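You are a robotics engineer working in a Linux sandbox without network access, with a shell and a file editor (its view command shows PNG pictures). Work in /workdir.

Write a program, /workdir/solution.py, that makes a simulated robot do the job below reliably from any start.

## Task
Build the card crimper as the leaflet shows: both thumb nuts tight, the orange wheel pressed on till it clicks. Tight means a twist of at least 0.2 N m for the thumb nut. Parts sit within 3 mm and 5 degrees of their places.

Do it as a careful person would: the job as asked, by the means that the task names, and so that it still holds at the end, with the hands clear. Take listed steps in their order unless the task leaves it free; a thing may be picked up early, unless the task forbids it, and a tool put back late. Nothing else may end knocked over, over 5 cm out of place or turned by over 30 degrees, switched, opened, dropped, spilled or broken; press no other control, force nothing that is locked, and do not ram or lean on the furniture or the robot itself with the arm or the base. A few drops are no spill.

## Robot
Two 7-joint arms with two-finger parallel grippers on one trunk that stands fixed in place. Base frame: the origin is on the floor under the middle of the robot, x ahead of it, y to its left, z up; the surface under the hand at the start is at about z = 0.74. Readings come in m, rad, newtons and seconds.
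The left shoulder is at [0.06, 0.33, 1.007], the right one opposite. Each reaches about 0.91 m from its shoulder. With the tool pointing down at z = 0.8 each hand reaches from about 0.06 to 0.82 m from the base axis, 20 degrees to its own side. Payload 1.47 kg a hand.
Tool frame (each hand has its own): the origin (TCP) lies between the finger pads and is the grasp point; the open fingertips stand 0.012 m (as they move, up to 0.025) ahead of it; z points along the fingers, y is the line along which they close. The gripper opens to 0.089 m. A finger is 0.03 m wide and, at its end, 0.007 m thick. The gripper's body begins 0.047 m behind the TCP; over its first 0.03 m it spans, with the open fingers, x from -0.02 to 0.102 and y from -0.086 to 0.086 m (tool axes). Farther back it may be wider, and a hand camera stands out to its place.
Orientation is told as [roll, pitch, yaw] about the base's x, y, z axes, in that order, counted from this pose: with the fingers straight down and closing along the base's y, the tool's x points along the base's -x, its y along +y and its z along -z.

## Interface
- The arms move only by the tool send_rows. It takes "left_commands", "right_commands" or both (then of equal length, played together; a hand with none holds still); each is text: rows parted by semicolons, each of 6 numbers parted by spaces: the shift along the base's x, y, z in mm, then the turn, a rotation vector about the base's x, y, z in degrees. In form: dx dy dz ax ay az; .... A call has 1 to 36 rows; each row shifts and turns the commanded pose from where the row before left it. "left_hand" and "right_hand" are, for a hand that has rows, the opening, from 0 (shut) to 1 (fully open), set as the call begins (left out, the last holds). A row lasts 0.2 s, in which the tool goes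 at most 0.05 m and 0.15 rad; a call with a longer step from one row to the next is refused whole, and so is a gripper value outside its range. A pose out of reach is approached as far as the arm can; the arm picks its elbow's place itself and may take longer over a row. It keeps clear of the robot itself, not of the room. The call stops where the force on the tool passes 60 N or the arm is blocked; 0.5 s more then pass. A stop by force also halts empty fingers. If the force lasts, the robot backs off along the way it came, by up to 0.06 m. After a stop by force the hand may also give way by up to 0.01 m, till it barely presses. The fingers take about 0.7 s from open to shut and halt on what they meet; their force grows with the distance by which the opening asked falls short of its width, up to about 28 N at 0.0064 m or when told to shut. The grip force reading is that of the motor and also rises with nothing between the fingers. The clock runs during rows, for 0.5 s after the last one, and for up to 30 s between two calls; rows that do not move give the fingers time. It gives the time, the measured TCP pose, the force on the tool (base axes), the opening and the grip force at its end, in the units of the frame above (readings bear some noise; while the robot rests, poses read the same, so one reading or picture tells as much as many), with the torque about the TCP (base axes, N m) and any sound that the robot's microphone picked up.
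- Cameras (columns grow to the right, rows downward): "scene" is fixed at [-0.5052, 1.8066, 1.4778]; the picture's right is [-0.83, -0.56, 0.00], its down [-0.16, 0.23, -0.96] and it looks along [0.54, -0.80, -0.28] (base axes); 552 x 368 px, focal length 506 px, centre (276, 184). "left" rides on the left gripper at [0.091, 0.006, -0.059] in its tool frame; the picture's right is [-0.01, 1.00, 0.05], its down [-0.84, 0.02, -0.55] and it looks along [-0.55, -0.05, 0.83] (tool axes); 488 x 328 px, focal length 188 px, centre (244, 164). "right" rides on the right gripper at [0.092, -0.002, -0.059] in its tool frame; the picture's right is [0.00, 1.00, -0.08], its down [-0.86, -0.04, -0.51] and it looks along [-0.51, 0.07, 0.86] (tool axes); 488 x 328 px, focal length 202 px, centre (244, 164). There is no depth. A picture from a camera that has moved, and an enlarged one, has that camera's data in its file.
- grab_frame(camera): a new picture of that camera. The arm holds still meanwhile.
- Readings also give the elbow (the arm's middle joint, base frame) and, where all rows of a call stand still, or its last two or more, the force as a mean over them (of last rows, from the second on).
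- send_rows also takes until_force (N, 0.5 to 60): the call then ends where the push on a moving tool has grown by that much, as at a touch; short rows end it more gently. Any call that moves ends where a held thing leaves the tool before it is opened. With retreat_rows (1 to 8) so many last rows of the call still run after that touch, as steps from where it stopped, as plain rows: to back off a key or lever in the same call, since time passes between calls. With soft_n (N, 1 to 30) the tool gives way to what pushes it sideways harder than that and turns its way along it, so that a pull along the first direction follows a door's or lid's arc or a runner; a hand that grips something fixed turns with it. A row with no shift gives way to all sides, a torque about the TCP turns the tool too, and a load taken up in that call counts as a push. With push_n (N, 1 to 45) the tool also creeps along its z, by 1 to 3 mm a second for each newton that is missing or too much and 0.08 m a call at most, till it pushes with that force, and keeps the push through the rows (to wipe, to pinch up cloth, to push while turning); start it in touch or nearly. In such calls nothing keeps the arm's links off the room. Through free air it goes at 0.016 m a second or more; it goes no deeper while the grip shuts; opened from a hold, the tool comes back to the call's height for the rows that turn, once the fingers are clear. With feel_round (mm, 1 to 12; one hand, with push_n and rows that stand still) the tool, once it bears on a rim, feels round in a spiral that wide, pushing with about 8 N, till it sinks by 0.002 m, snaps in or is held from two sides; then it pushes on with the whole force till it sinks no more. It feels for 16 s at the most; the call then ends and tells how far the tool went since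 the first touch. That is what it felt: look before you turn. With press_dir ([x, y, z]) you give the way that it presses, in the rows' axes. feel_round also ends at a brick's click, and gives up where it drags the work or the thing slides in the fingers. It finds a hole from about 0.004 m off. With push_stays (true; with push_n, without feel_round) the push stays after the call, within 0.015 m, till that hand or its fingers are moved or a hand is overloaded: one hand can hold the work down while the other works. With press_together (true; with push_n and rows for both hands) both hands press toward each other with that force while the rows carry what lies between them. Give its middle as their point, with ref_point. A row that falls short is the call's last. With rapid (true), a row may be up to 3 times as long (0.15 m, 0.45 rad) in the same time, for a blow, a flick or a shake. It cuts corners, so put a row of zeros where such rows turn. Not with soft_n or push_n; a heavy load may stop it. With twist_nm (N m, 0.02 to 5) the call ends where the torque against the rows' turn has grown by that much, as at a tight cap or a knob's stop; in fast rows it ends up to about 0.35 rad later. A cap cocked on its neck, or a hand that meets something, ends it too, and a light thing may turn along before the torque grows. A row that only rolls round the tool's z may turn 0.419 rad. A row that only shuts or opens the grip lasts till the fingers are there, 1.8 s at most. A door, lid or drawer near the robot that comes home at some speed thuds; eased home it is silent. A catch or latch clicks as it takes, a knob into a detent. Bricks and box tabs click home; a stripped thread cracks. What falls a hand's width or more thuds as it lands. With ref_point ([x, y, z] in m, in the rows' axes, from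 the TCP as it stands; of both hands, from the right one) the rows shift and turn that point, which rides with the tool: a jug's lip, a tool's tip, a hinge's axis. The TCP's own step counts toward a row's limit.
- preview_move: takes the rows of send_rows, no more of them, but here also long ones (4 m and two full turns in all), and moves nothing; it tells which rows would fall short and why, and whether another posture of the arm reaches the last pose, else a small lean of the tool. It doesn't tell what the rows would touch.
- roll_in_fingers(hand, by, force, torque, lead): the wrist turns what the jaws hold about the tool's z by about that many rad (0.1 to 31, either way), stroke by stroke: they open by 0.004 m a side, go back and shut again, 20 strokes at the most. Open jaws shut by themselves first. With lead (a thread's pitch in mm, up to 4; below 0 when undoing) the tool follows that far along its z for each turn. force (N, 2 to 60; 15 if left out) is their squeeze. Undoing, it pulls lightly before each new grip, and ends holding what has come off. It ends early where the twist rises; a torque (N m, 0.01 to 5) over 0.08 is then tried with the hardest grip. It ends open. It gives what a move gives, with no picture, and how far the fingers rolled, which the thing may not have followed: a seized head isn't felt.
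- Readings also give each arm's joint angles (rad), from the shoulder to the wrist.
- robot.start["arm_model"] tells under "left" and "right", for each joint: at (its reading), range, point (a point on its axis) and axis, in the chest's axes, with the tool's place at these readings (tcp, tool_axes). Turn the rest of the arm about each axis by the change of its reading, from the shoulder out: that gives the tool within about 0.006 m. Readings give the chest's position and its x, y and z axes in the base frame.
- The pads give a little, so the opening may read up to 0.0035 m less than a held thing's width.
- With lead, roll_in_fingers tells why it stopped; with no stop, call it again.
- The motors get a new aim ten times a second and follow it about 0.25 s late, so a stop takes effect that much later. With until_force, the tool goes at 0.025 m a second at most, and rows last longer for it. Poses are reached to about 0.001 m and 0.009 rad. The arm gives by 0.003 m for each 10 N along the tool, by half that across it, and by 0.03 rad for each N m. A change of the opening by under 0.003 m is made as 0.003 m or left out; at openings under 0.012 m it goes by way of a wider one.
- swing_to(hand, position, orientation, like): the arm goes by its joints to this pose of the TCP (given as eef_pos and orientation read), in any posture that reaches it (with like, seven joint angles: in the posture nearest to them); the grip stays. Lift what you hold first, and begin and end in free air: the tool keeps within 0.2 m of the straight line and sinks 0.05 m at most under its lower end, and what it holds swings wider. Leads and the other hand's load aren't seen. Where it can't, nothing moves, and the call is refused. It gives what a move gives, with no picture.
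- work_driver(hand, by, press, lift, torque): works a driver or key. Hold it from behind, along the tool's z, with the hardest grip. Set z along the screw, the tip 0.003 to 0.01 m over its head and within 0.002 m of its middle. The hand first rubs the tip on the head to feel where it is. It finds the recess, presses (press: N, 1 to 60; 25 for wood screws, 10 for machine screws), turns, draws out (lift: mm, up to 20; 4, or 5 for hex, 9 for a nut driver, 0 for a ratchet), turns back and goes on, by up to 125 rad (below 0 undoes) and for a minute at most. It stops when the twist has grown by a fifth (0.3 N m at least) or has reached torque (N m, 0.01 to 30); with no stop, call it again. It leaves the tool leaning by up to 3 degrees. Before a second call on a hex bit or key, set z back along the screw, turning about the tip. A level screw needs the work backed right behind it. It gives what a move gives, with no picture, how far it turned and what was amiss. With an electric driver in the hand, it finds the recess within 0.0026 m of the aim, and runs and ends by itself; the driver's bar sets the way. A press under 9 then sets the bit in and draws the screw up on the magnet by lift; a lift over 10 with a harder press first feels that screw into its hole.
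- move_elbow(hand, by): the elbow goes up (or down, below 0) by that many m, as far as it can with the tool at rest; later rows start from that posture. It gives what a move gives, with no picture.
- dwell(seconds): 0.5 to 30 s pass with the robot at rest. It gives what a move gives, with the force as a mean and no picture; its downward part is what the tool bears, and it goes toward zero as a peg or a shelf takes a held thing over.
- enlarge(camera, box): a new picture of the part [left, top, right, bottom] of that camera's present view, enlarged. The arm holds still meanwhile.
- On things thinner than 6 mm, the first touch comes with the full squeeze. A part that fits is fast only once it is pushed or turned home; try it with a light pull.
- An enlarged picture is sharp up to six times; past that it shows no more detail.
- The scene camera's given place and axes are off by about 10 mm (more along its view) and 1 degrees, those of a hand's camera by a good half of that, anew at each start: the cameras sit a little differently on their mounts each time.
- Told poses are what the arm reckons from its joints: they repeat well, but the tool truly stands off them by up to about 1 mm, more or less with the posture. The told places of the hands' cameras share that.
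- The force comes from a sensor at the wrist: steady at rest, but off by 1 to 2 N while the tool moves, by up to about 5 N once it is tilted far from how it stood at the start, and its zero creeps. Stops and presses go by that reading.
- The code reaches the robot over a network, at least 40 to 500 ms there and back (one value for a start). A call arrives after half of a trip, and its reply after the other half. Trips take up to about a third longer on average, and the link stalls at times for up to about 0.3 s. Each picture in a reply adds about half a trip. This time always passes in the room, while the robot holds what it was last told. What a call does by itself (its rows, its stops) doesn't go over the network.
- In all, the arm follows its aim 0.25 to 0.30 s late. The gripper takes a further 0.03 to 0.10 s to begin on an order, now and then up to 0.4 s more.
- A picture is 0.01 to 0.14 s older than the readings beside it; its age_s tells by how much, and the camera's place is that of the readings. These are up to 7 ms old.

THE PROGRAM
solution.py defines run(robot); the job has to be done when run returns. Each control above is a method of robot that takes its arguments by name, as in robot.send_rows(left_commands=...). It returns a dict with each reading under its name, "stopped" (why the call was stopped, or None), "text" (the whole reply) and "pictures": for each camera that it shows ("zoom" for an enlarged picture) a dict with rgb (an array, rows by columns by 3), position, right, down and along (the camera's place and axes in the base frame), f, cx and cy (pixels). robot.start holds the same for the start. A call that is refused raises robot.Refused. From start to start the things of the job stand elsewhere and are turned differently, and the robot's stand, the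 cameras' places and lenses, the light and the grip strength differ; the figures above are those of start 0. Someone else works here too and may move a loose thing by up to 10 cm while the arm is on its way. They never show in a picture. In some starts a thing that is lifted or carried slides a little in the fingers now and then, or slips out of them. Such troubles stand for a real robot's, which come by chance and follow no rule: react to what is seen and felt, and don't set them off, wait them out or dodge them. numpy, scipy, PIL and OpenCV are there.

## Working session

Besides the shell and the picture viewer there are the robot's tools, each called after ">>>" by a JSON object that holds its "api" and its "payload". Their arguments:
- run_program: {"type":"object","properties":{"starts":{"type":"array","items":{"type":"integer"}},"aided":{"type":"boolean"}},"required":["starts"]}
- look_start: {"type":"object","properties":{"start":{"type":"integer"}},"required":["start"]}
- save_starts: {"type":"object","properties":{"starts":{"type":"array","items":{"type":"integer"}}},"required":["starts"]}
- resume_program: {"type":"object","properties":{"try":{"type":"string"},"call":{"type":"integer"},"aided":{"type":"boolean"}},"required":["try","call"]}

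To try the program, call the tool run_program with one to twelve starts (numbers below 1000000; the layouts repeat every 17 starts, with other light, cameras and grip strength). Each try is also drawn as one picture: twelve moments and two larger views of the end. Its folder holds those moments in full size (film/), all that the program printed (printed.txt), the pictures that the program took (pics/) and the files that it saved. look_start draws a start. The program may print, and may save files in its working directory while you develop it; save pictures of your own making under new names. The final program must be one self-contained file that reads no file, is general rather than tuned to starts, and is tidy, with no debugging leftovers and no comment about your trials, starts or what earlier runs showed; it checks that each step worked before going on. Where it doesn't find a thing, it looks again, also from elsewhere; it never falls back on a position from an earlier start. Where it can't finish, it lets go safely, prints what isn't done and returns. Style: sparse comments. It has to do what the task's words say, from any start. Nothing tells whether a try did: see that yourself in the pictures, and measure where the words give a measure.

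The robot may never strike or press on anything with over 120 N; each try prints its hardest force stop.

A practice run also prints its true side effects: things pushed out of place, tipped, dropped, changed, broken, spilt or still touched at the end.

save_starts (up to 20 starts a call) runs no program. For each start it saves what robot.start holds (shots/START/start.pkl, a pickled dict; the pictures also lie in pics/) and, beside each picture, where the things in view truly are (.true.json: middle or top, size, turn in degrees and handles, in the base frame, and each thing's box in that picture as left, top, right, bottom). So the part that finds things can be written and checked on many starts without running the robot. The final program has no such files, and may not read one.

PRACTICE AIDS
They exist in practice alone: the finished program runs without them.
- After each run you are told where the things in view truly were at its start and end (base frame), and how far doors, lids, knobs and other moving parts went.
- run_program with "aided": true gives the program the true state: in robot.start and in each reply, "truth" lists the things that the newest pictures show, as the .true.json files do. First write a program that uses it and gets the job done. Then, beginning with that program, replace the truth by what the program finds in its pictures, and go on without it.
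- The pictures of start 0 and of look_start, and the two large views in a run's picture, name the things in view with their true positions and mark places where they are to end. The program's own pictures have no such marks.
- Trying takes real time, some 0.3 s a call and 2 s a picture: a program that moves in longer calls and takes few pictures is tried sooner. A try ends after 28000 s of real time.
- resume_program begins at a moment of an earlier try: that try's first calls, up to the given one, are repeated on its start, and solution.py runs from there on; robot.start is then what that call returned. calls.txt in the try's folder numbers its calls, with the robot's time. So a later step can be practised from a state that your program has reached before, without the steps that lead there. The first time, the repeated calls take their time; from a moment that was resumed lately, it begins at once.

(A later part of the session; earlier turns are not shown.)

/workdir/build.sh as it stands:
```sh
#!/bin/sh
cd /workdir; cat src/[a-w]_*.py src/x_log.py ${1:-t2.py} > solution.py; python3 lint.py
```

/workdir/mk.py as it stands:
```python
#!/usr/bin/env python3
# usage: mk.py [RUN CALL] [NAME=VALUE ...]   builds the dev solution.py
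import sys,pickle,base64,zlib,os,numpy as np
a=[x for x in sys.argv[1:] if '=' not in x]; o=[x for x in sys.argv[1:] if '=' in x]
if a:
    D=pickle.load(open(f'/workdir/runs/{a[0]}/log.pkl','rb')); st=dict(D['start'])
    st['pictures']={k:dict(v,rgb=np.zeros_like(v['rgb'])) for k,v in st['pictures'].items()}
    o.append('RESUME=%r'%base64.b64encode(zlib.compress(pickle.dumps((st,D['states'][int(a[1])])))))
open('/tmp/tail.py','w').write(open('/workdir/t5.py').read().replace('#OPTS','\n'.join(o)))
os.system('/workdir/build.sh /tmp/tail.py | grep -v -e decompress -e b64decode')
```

View /tmp/m.png

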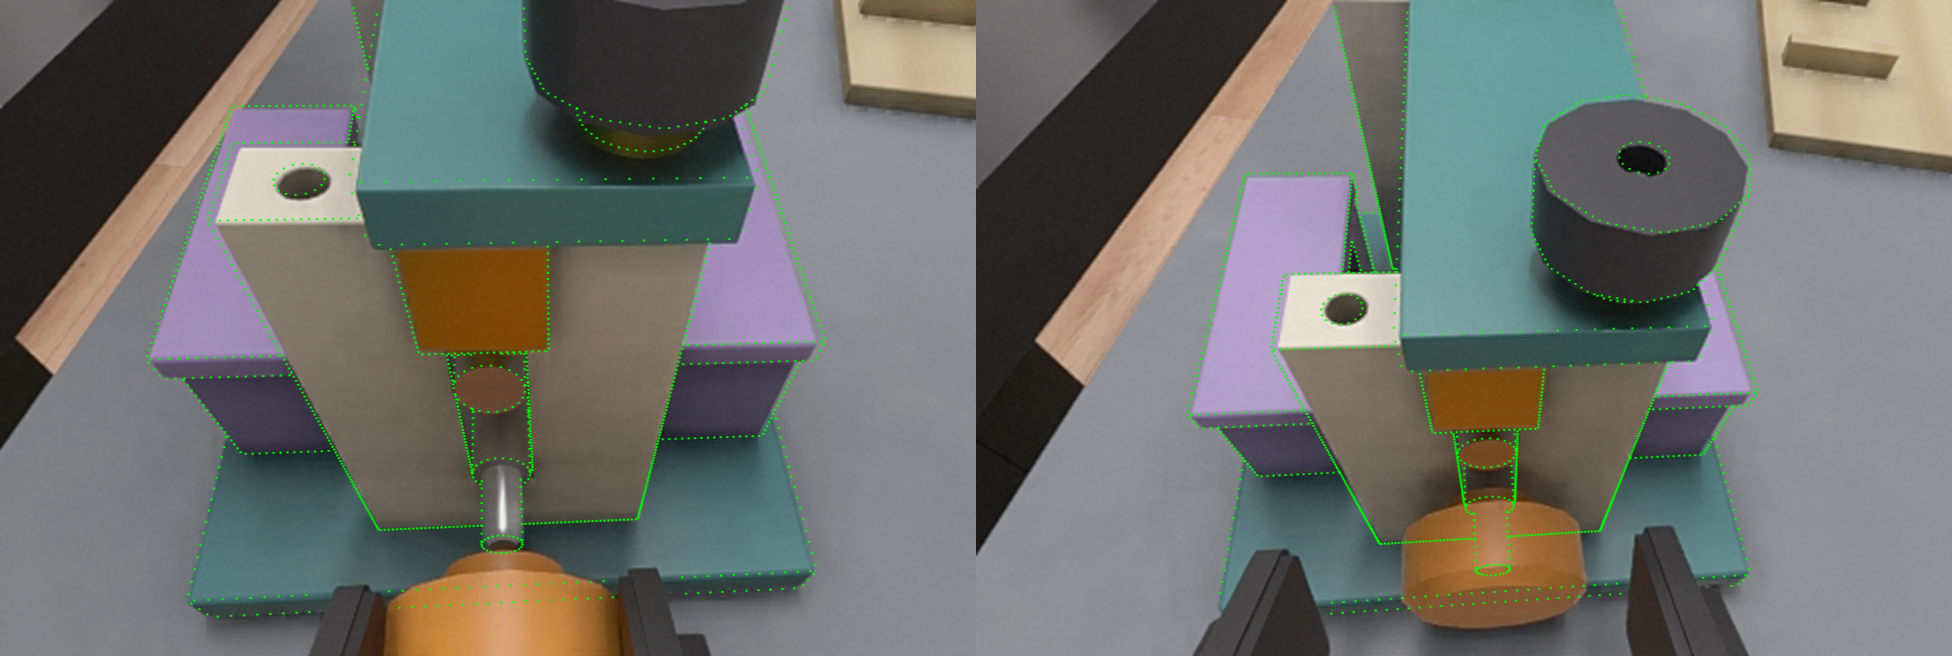

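```bash
cd /workdir && wc -l src/* t5.py mk.py && cat src/h_build.py
```

```text
  195 src/a_geom.py
  107 src/b_parts.py
  195 src/c_view.py
  208 src/d_find.py
  180 src/e_arm.py
   60 src/f_grasp.py
  268 src/g_bench.py
  354 src/h_build.py
   22 src/x_log.py
   29 t5.py
   10 mk.py
 1628 total
# ---------------------------------------------------------------- fetching and fitting

class Plan:
    """Where a hand takes a part and where it lets go of it, with the openings of the fingers there."""

    def __init__(self, arm, thing, grasp, pick, put):
        self.arm, self.thing, self.grasp = arm, thing, grasp
        (self.start, self.gap), (self.end, self.release) = pick, put


class Builder(Bench):
    def first_free(self, arm, thing, hold, width, poses, margin=0.8):
        """The handiest of a part's poses at which there is room for this hold on it, and the opening there."""
        obstacles = self.obstacles(thing)
        for pose in sorted(poses, key=lambda pose: arm.strain(pose @ hold)):
            gap = self.opening(arm, pose @ hold, width, obstacles, (thing.shape, pose), margin)
            if gap:
                return pose, gap
        return None

    def plan(self, thing, goals, arms, steepest, rolls=(0,)):
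        """The best way to take a part to one of these poses in one grasp, or None."""
        starts = [thing.pose @ twin for twin in SYMMETRIES[thing.kind]]
        nearer, choices = self.nearer_arm(thing.middle), []
        for grasp in grasps_at(PINCHES[thing.kind], self.scale, rolls):
            picks, puts = (leans(poses, grasp.tool) for poses in (starts, goals))
            if picks.min() < 46 and puts.min() < steepest:
                cost = grasp.cost + picks.min() + 0.9 * puts.min() + 15 * self.misses.count((thing.kind, grasp.name))
                ends = [list(itertools.compress(starts, picks < 46)), list(itertools.compress(goals, puts < steepest))]
                choices += [(cost + 30 * (margin < 1) + 20 * (arm is not nearer), arm, grasp, margin, ends)
                            for arm in arms for margin in (2.5, 0.8)]
        for cost, arm, grasp, margin, (picks, puts) in sorted(choices, key=lambda choice: choice[0]):
            pick = self.first_free(arm, thing, grasp.tool, grasp.width, picks, margin)
            put = pick and self.first_free(arm, thing, grasp.tool, grasp.width, puts)
            if put:
                print('  plan', thing.kind, arm.side, grasp.name, 'cost', cost, 'lean', lean(pick[0] @ grasp.tool), lean(put[0] @ grasp.tool), 'gaps', pick[1] - grasp.width, put[1] - grasp.width)
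                return Plan(arm, thing, grasp, pick, put)
        return None

    def lying(self, thing, rests, near):
        """Poses of a part just over free spots of the table."""
        room = Shape([lathe([(thing.shape.radius + 15, z) for z in (1, 8)])], step=5.0)
        spots = [shift(x, self.origin[1] + y, self.table) for x in (400, 460, 600) for y in (0, -220, 220, -310, 310)]
        spots = [spot for spot in spots if clearance([(room, spot)], self.obstacles(thing)) > 5]
        spots.sort(key=lambda spot: norm(spot[:3, 3] - near))
        rests = [rest @ shift(*-thing.shape.middle) for rest in rests]
        rests = [shift(z=4 - apply(rest, thing.shape.corners)[:, 2].min()) @ rest for rest in rests]
        return [spot @ turn(yaw * Z) @ rest for spot in spots[:4] for yaw in range(0, 360, 30) for rest in rests]

    def plan_detour(self, thing):
        """A way to set a part down so that it is easier to take: nearer, and more upright."""
        near = self.base[:3, 3] - 250 * Y if thing.kind == 'wheel' else thing.middle
        for rests in TIPPED:
            plan = self.plan(thing, self.lying(thing, rests, near), self.arms, 66, (0, -10, 10, -22, 22))
            if plan:
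                return plan
        raise Failed(f'no way to take hold of the {thing.kind}')

    def pick(self, plan):
        arm, thing, grasp = plan.arm, plan.thing, plan.grasp
        self.robot.tag = 'pick'
        self.travel(arm, plan.start @ grasp.tool @ shift(z=-45), gap=plan.gap)
        seen = refine([arm.look(corners([thing]), 3)], thing, self.obstacles(thing), (4, 4, 0, 0, 0, 5), (3, 2, 1))
        print('  pick', seen.score, between(thing.pose, seen.pose))
        if seen.score < 0.4:
            raise Lost(f'the {thing.kind} is not where it was')
        tool = seen.pose @ inv(thing.pose) @ plan.start @ grasp.tool
        thing.pose = seen.pose
        arm.move(tool @ shift(z=-30))
        arm.send(glide(arm.aim, tool, 4, eased=True), rest=1, until_force=11)
        if norm(between(arm.pose, tool)) < 3 and not arm.grip(grasp.width - 12) and abs(arm.gap - grasp.width) < 3.5:
            self.loose.remove(thing)
            arm.load, arm.width, thing.pose = thing, grasp.width, inv(grasp.tool)
            arm.send(glide(arm.aim, shift(z=25) @ arm.aim, 8))
            return
        print('  miss', between(arm.pose, tool), arm.gap, grasp.width)
        arm.grip(plan.gap)
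        arm.move(arm.aim @ shift(z=-35))
        raise Failed(f'the {thing.kind} was not gripped')

    def let_go(self, arm, gap):
        arm.relax()
        thing, arm.load = arm.load, None
        thing.pose = arm.pose @ thing.pose
        self.loose.append(thing)
        arm.grip(gap)
        arm.move(arm.aim @ shift(z=-40), 12, rest=2)

    def lower(self, arm, goal, slow=()):
        """Lowers the hand till it gets no further, slowly near the given heights over the goal. Tells what was left."""
        left = arm.pose[2, 3] - goal[2, 3]
        for _ in range(8):
            heights = [left]
            while heights[-1] > -4:
                heights.append(heights[-1] - np.clip(min(abs(heights[-1] - h) for h in (0, *slow)) / 4, 1.2, 4))
            stopped = arm.send([shift(z=h) @ goal for h in heights[1:]], rest=1, until_force=11)
            before, left = left, arm.pose[2, 3] - goal[2, 3]
            print('  lowered', left, bool(stopped))
            if not stopped or left < 1.5 or before - left < 1.5:
                break
        return left

    def set_down(self, arm, end, gap):
        self.travel(arm, shift(z=18) @ end @ inv(arm.load.pose), rest=3)
        self.sight_load(arm)
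        self.lower(arm, shift(z=self.table - corners(arm.bodies(arm.aim))[:, 2].min()) @ arm.aim)
        self.let_go(arm, gap)

    def put_aside(self, arm):
        as_held = turn(rotvec(DOWN @ arm.load.pose))
        poses = self.lying(arm.load, TIPPED[0] if as_held[2, 2] > 0.7 else [as_held], arm.aim[:3, 3])
        put = self.first_free(arm, arm.load, inv(arm.load.pose), arm.width + 2, [shift(z=8) @ pose for pose in poses])
        if put is None:
            raise Failed(f'no room to put down the {arm.load.kind}')
        self.set_down(arm, *put)

    def sight_load(self, arm):
        """Measures how the part sits in the fingers."""
        self.robot.tag = 'held'
        load = arm.load
        view = arm.look(corners([(load.shape, arm.pose @ shift(z=z) @ load.pose) for z in (-3, 8)]), 3)
        pad = shift(z=tip(arm.width) - 8)

        def scene(x):
            return [(view, load.shape, inv(arm.mount) @ nudged(pad, x) @ inv(pad) @ load.pose, view.fingers())]

        fits = [fit_edges(scene, (4, 0.7, 5, 1.5, 8, 1.5), (14, 10, 7, 5, 3, 2, 2), np.r_[-sunk * arm.pose[2, :3], 0, pitch, 0])
                for sunk in (0, 4, 8, 13, -4) for pitch in (0, 9, -9)]
        x = max(fits, key=lambda x: mean_support(scene(x)) - 0.004 * norm(x))
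        print('  held', mean_support(scene(x)), x)
        if mean_support(scene(x)) < 0.4:
            return False
        load.pose = nudged(pad, x) @ inv(pad) @ load.pose
        return True

    def sight_base(self, arm, hidden_by=()):
        """Corrects the base's pose from one picture; if it is not there, looks for it. Tells whether it was there."""
        self.robot.tag = 'hover'
        view = arm.look(corners(self.crimper()))
        base, quality = self.track_base([view], screens=[(shape, inv(view.pose) @ pose, 1.0) for shape, pose in hidden_by])
        print('  base', quality, between(self.base, base)[[0, 1, 5]])
        if quality > 0.42:
            self.base = base
        else:
            self.find_base(self.other(arm) if arm.load else arm)
        return quality > 0.42

    def line_up(self, arm, place, height):
        """Holds the part this far short of its place, going by the pictures. Tells the tool's pose for the place."""
        for _ in range(5):
            self.travel(arm, self.base @ place @ shift(z=height) @ inv(arm.load.pose), rest=3)
            if not self.sight_load(arm):
                break
            if self.sight_base(arm, arm.bodies(arm.pose)[-1:]):
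                if norm(between(arm.aim, self.base @ place @ shift(z=height) @ inv(arm.load.pose))) < 4:
                    return self.base @ place @ inv(arm.load.pose)
        raise Failed(f'the {arm.load.kind} could not be lined up')

    def insert(self, plan, place, depth):
        arm = plan.arm
        for _ in range(3):
            goal = self.line_up(arm, place, depth + 14)
            arm.move(shift(z=depth + 5) @ goal, 5, rest=1)
            left = self.lower(arm, goal, (depth, min(depth, 16 * self.scale)))
            if left < 2.5:
                return self.let_go(arm, plan.release)
            arm.move(shift(z=depth + 14 - left) @ arm.aim, 10)
        raise Failed(f'the {plan.thing.kind} does not go in')

    def locate(self, arm, thing, place, depth):
        """Finds a part at or over its place in a picture. Tells by how much it is off: sideways, along, and in tilt."""
        for yaw in (None, 40, 130):
            goal = self.base @ place
            if yaw:
                self.travel(arm, arm.vantage(goal[:3, 3], yaw * arm.sign, 200, self.table + 175), gap=OPEN)
            if not self.sight_base(arm, [(thing.shape, goal)]):
                continue
            goal = self.base @ place
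            poses = [goal @ shift(z=z) @ turn(spin * Z) for z in np.arange(0, min(depth, 30) + 4, 4)
                     for spin in ((0, 8, 16, 24) if thing.kind in ('nut', 'wheel') else (0,))]
            self.robot.tag = 'check'
            view = arm.look(corners((thing.shape, pose) for pose in poses), 3)
            fits = [refine([view], Thing(thing.kind, thing.shape, pose), self.crimper(), (1.5, 1.5, 2, 3, 3, 3), (3, 2, 1)) for pose in poses]
            seen = max(fits, key=lambda fit: fit.score - 0.003 * norm(fit.pose[:3, 3] - goal[:3, 3]))
            off = inv(goal) @ seen.pose
            x, y, z = apply(off, thing.shape.middle) - thing.shape.middle
            axis = X if 'roller' in thing.kind else Z
            print('  located', seen.score, np.array([x, y, z]), angle(off[:3, :3] @ axis, axis))
            if seen.score > 0.42:
                thing.pose, thing.score = seen.pose, seen.score
                return np.hypot(x, y), z, angle(off[:3, :3] @ axis, axis)
        raise Lost(f'the {thing.kind} is not at its place')

    def seated(self, arm, thing, place, depth):
        sideways, along, tilt = self.locate(arm, thing, place, depth)
        return sideways < 2.5 and along < 2.5 and tilt < 4.5

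    def bring(self, thing, place, depth):
        """One go at taking a part to its place. Tells whether it is there."""
        self.inspect(thing)
        sideways = thing.kind == 'wheel'
        goals = [self.base @ place @ twin for twin in SYMMETRIES[thing.kind]]
        plan = self.plan(thing, goals, [self.right], 66) if sideways else self.plan(thing, goals, self.arms, 30)
        direct, plan = plan is not None, plan or self.plan_detour(thing)
        self.misses.append((thing.kind, plan.grasp.name))
        self.pick(plan)
        if not direct:
            self.set_down(plan.arm, plan.end, plan.release)
            return False
        thing.pose = thing.pose @ inv(plan.end) @ self.base @ place
        try:
            (self.press_on if sideways else self.insert)(plan, place, depth)
        except Lost as trouble:
            print('LOST', trouble, thing.middle)
            if norm((thing.middle - self.base[:3, 3])[:2]) > 110:
                raise
            plan.arm.move(plan.arm.aim @ shift(z=-40), rest=2)
            self.loose.append(thing)
        return self.seated(plan.arm, thing, place, depth)

    def fit_part(self, kind, place, depth):
        last, self.misses = None, []
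        for attempt in range(10):
            if last is not None or not self.stock(kind):
                self.search(kind, last)
            if not self.stock(kind):
                raise Failed(f'the {kind} was not found')
            things = sorted(self.stock(kind), key=lambda thing: angle(thing.pose[:3, 2], Z) + thing.middle[0] / 10)
            thing, last = things[attempt // 3 % len(things)], None
            print('STEP', kind, attempt, 'call', self.robot.n)
            try:
                if self.bring(thing, place, depth):
                    self.loose.remove(thing)
                    return thing
            except Failed as trouble:
                print('TROUBLE', repr(trouble))
                if isinstance(trouble, Lost):
                    last, self.loose = thing.middle, [other for other in self.loose if other is not thing]
                self.free_hands()
        raise Failed(f'the {kind} could not be fitted')

    def free_hands(self):
        for arm in self.arms:
            if arm.load:
                try:
                    self.put_aside(arm)
                except Lost:
                    arm.grip(OPEN)

    def tighten(self, nut, place):
        """Screws a nut that sits on its rod down onto the top bar."""
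        arm, tight = self.busy, False
        grasp = Grasp(PINCHES['nut'][0], self.scale, 1, 0, 0, 5)
        for _ in range(8):
            _, height, _ = self.locate(arm, nut, place, 8)
            if tight and height < 1.6:
                return
            poses = [self.base @ place @ shift(z=max(height, 0)) @ twin for twin in SYMMETRIES['nut']]
            tool = min((pose @ grasp.tool for pose in poses), key=arm.strain)
            self.travel(arm, tool @ shift(z=-30), gap=grasp.width + 14)
            arm.send(glide(arm.aim, tool, 4, eased=True), rest=2, until_force=11)
            if tight:
                arm.roll(-6, -THREAD, 2 * TWIST)
            tight = arm.roll(31, THREAD, TWIST)
            arm.move(arm.aim @ shift(z=-40), 12, rest=2)
        raise Failed('a nut did not get tight')

    def turn_crimper(self, yaw):
        """Turns the crimper round on the spot by its top bar."""
        for _ in range(7):
            rest = wrap(yaw - heading(self.base[:3, 0]))
            print('  turn', rest)
            if abs(rest) < 7:
                return
            stroke = rest / np.ceil(abs(rest) / 70)
            bar = next(thing for thing in self.crimper() if thing.kind == 'top bar')
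            bases = [self.base @ turn(a * Z) for a in np.linspace(0, stroke, int(abs(stroke) / 3) + 2)]
            for arm, side in itertools.product((self.busy, self.other(self.busy)), SIDES):
                grasp = Grasp(PINCHES['top bar'][0], self.scale, side, 0, 0, 10)
                way = [base @ inv(self.base) @ bar.pose @ grasp.tool for base in bases]
                if arm.can_follow([self.raised(arm, way[0])] + way):
                    break
            self.travel(arm, way[0] @ shift(z=-25), gap=grasp.width + 20)
            if not arm.send(glide(arm.aim, way[0], 4, eased=True), rest=1, until_force=11):
                arm.grip(grasp.width - 12)
                arm.send(way[1:], rest=2)
                self.base = self.base @ turn(between(way[0], arm.pose)[5] * Z)
                arm.grip(grasp.width + 20)
            arm.move(arm.aim @ shift(z=-50), rest=2)
            self.sight_base(arm)
        raise Failed('the crimper could not be turned')

    def back_up(self, arm):
        """Sets a hand's fingertips against the far cheek, at the height of the drive roller."""
        touch = self.base @ shift(-63 * self.scale, 0, 38 * self.scale) @ turn(-20 * Y) @ DOWN @ shift(15.5, 0, -tip(34))
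        self.travel(arm, shift(*-22 * self.base[:3, 0]) @ touch, gap=34)
        arm.send(glide(arm.aim, shift(*-1.5 * self.base[:3, 0]) @ touch, 3, eased=True), rest=1, until_force=11)

    def withdraw(self, arm, way):
        arm.move(shift(*way * self.base[:3, 0]) @ arm.aim, 10)

    def push_along(self, arm, goal, forces):
        """Pushes along the rollers to the goal and beyond it, harder each time. Tells whether it clicked."""
        inward = -self.base[:3, 0]
        for force in forces:
            beyond = shift(*(3 + 0.5 * force) * inward) @ goal
            arm.send(glide(arm.aim, beyond, 1.4), rest=1, until_force=force)
            print('  push', force, between(goal, arm.pose)[:3] @ self.base[:3, :3], arm.heard)
            if 'click' in arm.heard:
                return True
        return False

    def press_on(self, plan, place, depth):
        """Slides the wheel onto the stub and presses it, while the other hand backs the crimper."""
        arm, other = plan.arm, self.other(plan.arm)
        self.line_up(arm, place, depth + 14)
        self.together = True
        try:
            self.back_up(other)
            for _ in range(3):
                goal = self.line_up(arm, place, depth + 8)
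                arm.move(shift(*(depth + 4) * self.base[:3, 0]) @ goal, 5, rest=1)
                arm.heard = ''
                self.clicked = self.push_along(arm, goal, [11])
                if self.clicked or between(goal, arm.pose)[:3] @ self.base[:3, 0] < depth - 7:
                    self.clicked = self.clicked or self.push_along(arm, goal, [24, 37, 50])
                    return self.let_go(arm, plan.release)
                self.withdraw(arm, 14)
            raise Failed('the wheel does not go on')
        finally:
            self.withdraw(other, -25)
            self.park(other)
            self.together, self.busy = False, arm

    def prepare(self):
        self.measure_up()
        self.draw_base_near()
        self.measure_finely()
        for place in self.stock_places():
            self.survey(place)

    def next_step(self):
        kind, place, depth = STEPS[len(self.built)]
        place, depth = shift(*place[:3, 3] * (self.scale - 1)) @ place, depth * self.scale
        if kind == 'nut':
            self.tighten(self.fit_part(kind, shift(z=5.5) @ place, depth - 5.5), place)
        elif kind == 'wheel':
            self.turn_crimper(-80)
            self.fit_part(kind, place, depth)
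        else:
            self.fit_part(kind, place, depth)
        self.built.append((kind, place))
```

```bash
cd /workdir && cat src/g_bench.py
```

```text
# ---------------------------------------------------------------- the workbench

class Bench:
    """What is known of the table and the things on it, and how the hands get about."""

    def __init__(self, robot):
        self.robot = robot
        readings = dict(robot.start)
        self.left, self.right = self.arms = Arm(robot, 'left', readings), Arm(robot, 'right', readings)
        self.table, self.scale, self.shapes = 740.0, 1.0, None
        self.base = self.origin = self.busy = None
        self.built, self.loose, self.misses, self.finger_views = [], [], [], {}
        self.together = self.clicked = False

    def other(self, arm):
        return self.left if arm is self.right else self.right

    def stock(self, kind):
        return [thing for thing in self.loose if thing.kind == kind]

    def crimper(self):
        return [Thing(kind, self.shapes[kind], self.base @ place) for kind, place in [('base', np.eye(4))] + self.built]

    def obstacles(self, but=None):
        return [thing for thing in self.crimper() + self.loose if thing is not but]

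    def within_bounds(self, bodies):
        """Above the table, short of the leaflet and of the walls."""
        x, y, z = (corners(bodies) - (0, 0, self.table)).T
        sideways = (abs(y) < 480) | (abs(y - self.origin[1]) < 590)
        return np.all((z > 0.8) & sideways & (x > 150) & (x < self.origin[0] + 270 + 0.7 * z))

    def raised(self, arm, pose, load=()):
        """The nearest reachable pose at which the hand and its load are above everything."""
        lift = max(0.0, self.table + 145 - corners(arm.bodies(pose) + list(load))[:, 2].min())
        for back in (0, 8, 16, 30, 50, -20, -50):
            high = shift(*lift * Z - back * arm.outward(pose[:3, 3])) @ pose
            if arm.posture(high) is not None:
                return high
        return None

    def rise(self, arm):
        high = self.raised(arm, arm.aim)
        if high is None:
            high = shift(z=max(0.0, self.table + 170 - arm.aim[2, 3])) @ arm.aim
        if high[2, 3] > arm.aim[2, 3] + 3:
            arm.move(high)

    def park(self, arm):
        self.rise(arm)
        middle = 0 if self.origin is None else self.origin[1] / 2
        arm.swing(upright_tool((310, middle + 380 * arm.sign, self.table + 270), 180))
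        self.busy = None

    def travel(self, arm, goal, rest=2, gap=None):
        """Takes the hand to the goal, over the top of things; the other hand makes way."""
        if not self.together and self.busy not in (None, arm):
            self.park(self.busy)
        self.busy = arm
        joints, over = arm.posture(goal), self.raised(arm, goal)
        if joints is None or over is None:
            raise Failed(f'out of the {arm.side} arm\'s reach')
        if abs(joints - arm.joints).max() > 0.3 or norm(between(arm.aim, goal)[:2]) > 15:
            self.rise(arm)
            arm.swing(over)
        arm.move(goal, rest=rest, gap=gap)

    def look_at(self, arm, target, yaw, distance, points, slant=28.0):
        self.travel(arm, arm.vantage(target, yaw * arm.sign, distance, self.table + 175, slant), gap=OPEN)
        return arm.look(points)

    def overview(self, arm, attempt=0):
        x, y = ((440, 90), (500, -20), (330, 60))[attempt % 3]
        self.travel(arm, upright_tool((x, y * arm.sign, self.table + 300), 5 * arm.sign), gap=OPEN)
        return arm.look(apply(arm.pose @ arm.mount, [Z]), 1)

    def base_views(self, arm, yaws):
        bounds = apply(self.base, np.vstack([box(95, 95, (0, 10)), box(65, 65, (0, 130))]))
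        return [self.look_at(arm, self.base[:3, 3] + 30 * Z, yaw, distance, bounds) for yaw, distance in yaws]

    def measure_up(self):
        """Finds the base, and with it the table's height, the kit's scale and the cameras' mounts."""
        for arm in self.arms:
            self.park(arm)
        for arm in self.arms:
            self.robot.tag = 'finger'
            self.travel(arm, shift(350, 60 * arm.sign, self.table + 170) @ turn(20 * arm.sign * Z) @ turn(22 * Y) @ DOWN, 4, 36)
            self.finger_views[arm] = arm.look(apply(arm.pose, box(22, 38, (-20, 38))))
            arm.mount = mount_from_fingers(self.finger_views[arm])
            for attempt in range(5):
                self.robot.tag = 'over'
                if attempt or self.base is None:
                    self.base = spot_base(self.overview(arm, attempt), self.table)
                if self.base is not None:
                    self.robot.tag = 'base'
                    views = self.base_views(arm, ((0, 400), (50, 230), (120, 240)))
                    fits = [calibrate(views, self.finger_views[arm], self.base @ turn(yaw * Z), self.scale) for yaw in range(0, 360, 90)]
                    base, scale, mount, quality = max(fits, key=lambda fit: sum(fit[3]))
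                    print('calib', base[:3, 3], heading(base[:3, 0]), scale * 100, np.array(quality), between(arm.told_mount, mount))
                    if min(quality) > 0.45:
                        break
            else:
                raise Failed('the base was not found')
            self.base, self.table, self.scale, arm.mount = base, base[2, 3], scale, mount
        self.shapes, self.origin = kit_shapes(self.scale), self.base[:3, 3].copy()

    def measure_finely(self):
        """Measures again where the work is done, and makes the arms agree on where the base is."""
        self.robot.tag = 'rich'
        fits = {}
        for arm in sorted(self.arms, key=lambda arm: arm is not self.busy):
            views = self.base_views(arm, ((130, 240), (110, 460), (50, 230), (-30, 460), (-60, 240)))
            base, scale, mount, quality = calibrate(views, self.finger_views[arm], self.base, self.scale)
            print('calib', base[:3, 3], heading(base[:3, 0]), scale * 100, np.array(quality), between(arm.told_mount, mount))
            if min(quality) > 0.45:
                fits[arm], arm.mount, self.base = np.r_[base[:3, 3], scale], mount, base
        if fits:
            mean = np.mean(list(fits.values()), axis=0)
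            self.base[:3, 3], self.table, self.scale, self.shapes = mean[:3], mean[2], mean[3], kit_shapes(mean[3])
            for arm, fit in fits.items():
                arm.offset = shift(*(mean - fit)[:3])
                arm.aim = arm.offset @ arm.aim

    def crimper_items(self, view, base, screens=()):
        camera = inv(view.pose)
        parts = [(self.shapes[kind], camera @ base @ place, -0.03) for kind, place in [('base', np.eye(4))] + self.built]
        return [(view, *part[:2], view.fingers() + list(screens) + [p for p in parts if p is not part]) for part in parts]

    def track_base(self, views, reaches=(10, 7, 5, 3, 2), start=None, screens=()):
        """The base's pose near where it was thought to be, and how well the pictures bear it out."""
        start = self.base if start is None else start

        def scene(x):
            return [item for view in views for item in self.crimper_items(view, nudged(start, x), screens)]

        x = fit_edges(scene, [10, 10, 0, 0, 0, 8], reaches)
        return nudged(start, x), mean_support(scene(x))

    def find_base(self, arm):
        """Finds the base again after it has moved."""
        whole = Shape([apply(inv(self.base) @ pose, piece.points) for shape, pose in self.crimper() for piece in shape.pieces], step=8.0)
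        for attempt in range(4):
            bounds = self.base[:3, 3] + box(130 + 40 * attempt, 130 + 40 * attempt, (0, 60))
            views = [self.look_at(arm, self.base[:3, 3] + 30 * Z, 40 + 40 * attempt, 300 + 50 * attempt, bounds)]
            poses = [shift(z=self.table) @ turn(yaw * Z) for yaw in range(0, 360, 6)]
            poses = guesses(views, 'base', whole, poses, self.base[:3, 3], 60 + 50 * attempt, 12)
            fits = [self.track_base(views, (20, 14, 10, 7, 5, 3, 2), pose @ twin) for pose in [self.base] + poses for twin in HALF_TURN]
            base, quality = max(fits, key=lambda fit: fit[1])
            print('find_base', base[:3, 3], heading(base[:3, 0]), np.array([f[1] for f in fits[:8]]), quality)
            if quality > 0.48:
                self.base = base
                return
        raise Failed('the base was not found')

    def opening(self, arm, tool, width, obstacles, part, margin=0.8):
        """The widest of some openings with which the hand gets to this pose untouched, or None."""
        shut = gripper(tool, width)
        if not self.within_bounds(shut) or arm.posture(tool) is None or clearance(shut, obstacles) < margin:
            return None
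        for gap in np.minimum(width + np.array([20, 12, 6]), OPEN):
            ways = [gripper(tool @ shift(z=-back), gap) for back in (0, 15, 35)]
            if all(clearance(way[:1], obstacles + [part]) > 3 + margin and clearance(way[1:], obstacles) > margin
                   and clearance(way[1:], [part]) > 0.8 for way in ways):
                ends = [self.raised(arm, tool @ shift(z=-45)), self.raised(arm, tool, [part])]
                return gap if arm.can_follow([ends[0], tool @ shift(z=-45), tool, shift(z=25) @ tool, ends[1]]) else None
        return None

    def draw_base_near(self):
        """Pulls the base out from between the boards by one of its pins, to where both hands reach it."""
        for _ in range(5):
            way = self.base[0, 3] - np.clip(self.origin[0] - 200, 380, 460)
            if way < 25:
                return
            arm, pin, tool, gap = self.tow_hold(way)
            self.robot.tag = 'drag'
            self.travel(arm, tool @ shift(z=-45), gap=gap)
            base, quality = self.track_base([arm.look(corners(self.crimper()))])
            print('tow', arm.side, pin, lean(tool), gap, way, between(self.base, base), quality)
            if quality > 0.4:
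                tool, self.base = shift(*apply(base, pin) - apply(self.base, pin)) @ tool, base
                arm.move(tool @ shift(z=-16))
                if not arm.send(glide(arm.aim, tool, 5), rest=1, until_force=10):
                    arm.grip(0)
                    arm.send(glide(arm.aim, shift(-way) @ arm.aim, 10, eased=True), rest=1)
                    print('  gap', arm.gap)
                    self.base = towed(base, pin, tool[0, 3] - arm.pose[0, 3])
                    arm.grip(gap)
                arm.move(arm.aim @ shift(z=-30))
            print('  predicted', self.base[:3, 3], heading(self.base[:3, 0]))
            self.find_base(arm)
        raise Failed('the base could not be drawn near')

    def tow_hold(self, way):
        choices = []
        for pin, arm in itertools.product(np.array(PINS) * self.scale, self.arms):
            slant = angle((self.base[:3, :3] @ pin) * [1, 1, 0], -X)
            pinch = apply(self.base, pin) / self.scale, X, 5.7, (10, 8, 6), slant + 3 * (arm is not self.busy)
            choices += [(grasp.cost + lean(grasp.tool), arm, pin, grasp) for grasp in grasps_at([pinch], self.scale)
                        if lean(grasp.tool) < 25]
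        for _, arm, pin, grasp in sorted(choices, key=lambda choice: choice[0]):
            gap = self.opening(arm, grasp.tool, grasp.width, [], self.crimper()[0])
            end = shift(-way) @ grasp.tool
            if gap and arm.can_follow([grasp.tool, end]) and clearance(
                    gripper(end, gap), [(self.shapes['base'], towed(self.base, pin, way))]) > 0.8:
                return arm, pin, grasp.tool, gap
        raise Failed('no way to take hold of the base')

    def nearer_arm(self, point):
        return min(self.arms, key=lambda arm: norm(point - arm.points[0]) - 40 * (arm is self.busy))

    def needed(self, kind):
        return 2 if kind == 'board' else sum(step[0] == kind for step in STEPS[len(self.built):])

    def spot(self, views, kind, middle, reach, effort, others, count, known=()):
        """Parts of a kind that the pictures show lying within reach of the middle."""
        shape = self.shapes[kind]
        poses = guesses(views, kind, shape, rest_poses(kind, shape, self.table, self.scale, effort), middle, reach, 20 * count + 10)
        found = detect(views, kind, shape, list(known) + poses, others, count + 1)
        print('   spot', kind, effort, *[f'{t.score:.2f} {t.middle.round().astype(int)} T{angle(t.pose[:3, 2], Z):.0f} h{corners([t])[:, 2].min() - self.table:.1f};' for t in found if t.score > 0.3])
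        return [thing for thing in found if thing.score > SURE and corners([thing])[:, 2].min() > self.table - 8][:count]

    def survey(self, middle, wanted=None):
        """Takes stock of what lies round a point, with more effort for a wanted kind."""
        arm, views = self.nearer_arm(middle), []
        middle = np.r_[middle[:2], self.table + 20]
        self.robot.tag = 'survey'
        for yaw in (100, 25, -55):
            self.travel(arm, arm.vantage(middle, yaw * arm.sign, 490, self.table + 200, 24), gap=OPEN)
            level = shift(*middle) @ turn(heading(arm.aim[:3, 0]) * Z)
            views += [arm.look(apply(level, box((-70 * a, 220 * a), 200, 0))) for a in SIDES]
        near = [thing for thing in self.loose if norm(thing.middle[:2] - middle[:2]) < 200]
        again = [refine(views, thing, self.obstacles(thing)) for thing in near if thing.kind != wanted]
        self.loose = [thing for thing in self.loose if thing not in near] + [thing for thing in again if thing.score > SURE]
        for kind in RESTS:
            for effort in range(3 if kind == wanted else 1):
                missing = self.needed(kind) - sum(thing.score > 0.6 for thing in self.stock(kind))
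                if missing > 0:
                    self.loose += self.spot(views, kind, middle, 100 if kind == 'board' else 240, effort, self.obstacles(),
                                            1 if kind == 'board' else missing)
            for thing in sorted(self.stock(kind), key=lambda thing: -thing.score)[self.needed(kind):]:
                self.loose.remove(thing)

    def stock_places(self):
        return [self.origin + (55 - 10 * arm.sign, 255 * arm.sign, 0)
                for arm in sorted(self.arms, key=lambda arm: arm is not self.busy)]

    def search(self, kind, last=None):
        """Looks for a part where it was last, then all over the table."""
        places = self.stock_places() + [self.base[:3, 3], self.origin] + [self.base[:3, 3] + 280 * a * Y for a in SIDES]
        for place in ([] if last is None else [last]) + places:
            self.survey(place, kind)
            if len(self.stock(kind)) == self.needed(kind):
                return

    def inspect(self, thing):
        """Corrects a part's pose from two close pictures."""
        arm = self.nearer_arm(thing.middle)
        self.robot.tag = 'inspect'
        bounds = thing.middle + box(*[thing.shape.radius * 0.7 + 8] * 3)
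        views = [self.look_at(arm, thing.middle, yaw, 220, bounds) for yaw in (30, 125)]
        for effort in range(3):
            found = self.spot(views, thing.kind, thing.middle, 18, effort, self.obstacles(thing), 1, [thing.pose])
            if found and (found[0].score > 0.6 or effort == 2):
                thing.pose, thing.score = found[0].pose, found[0].score
                return
        raise Lost(f'the {thing.kind} is not where it was')
```

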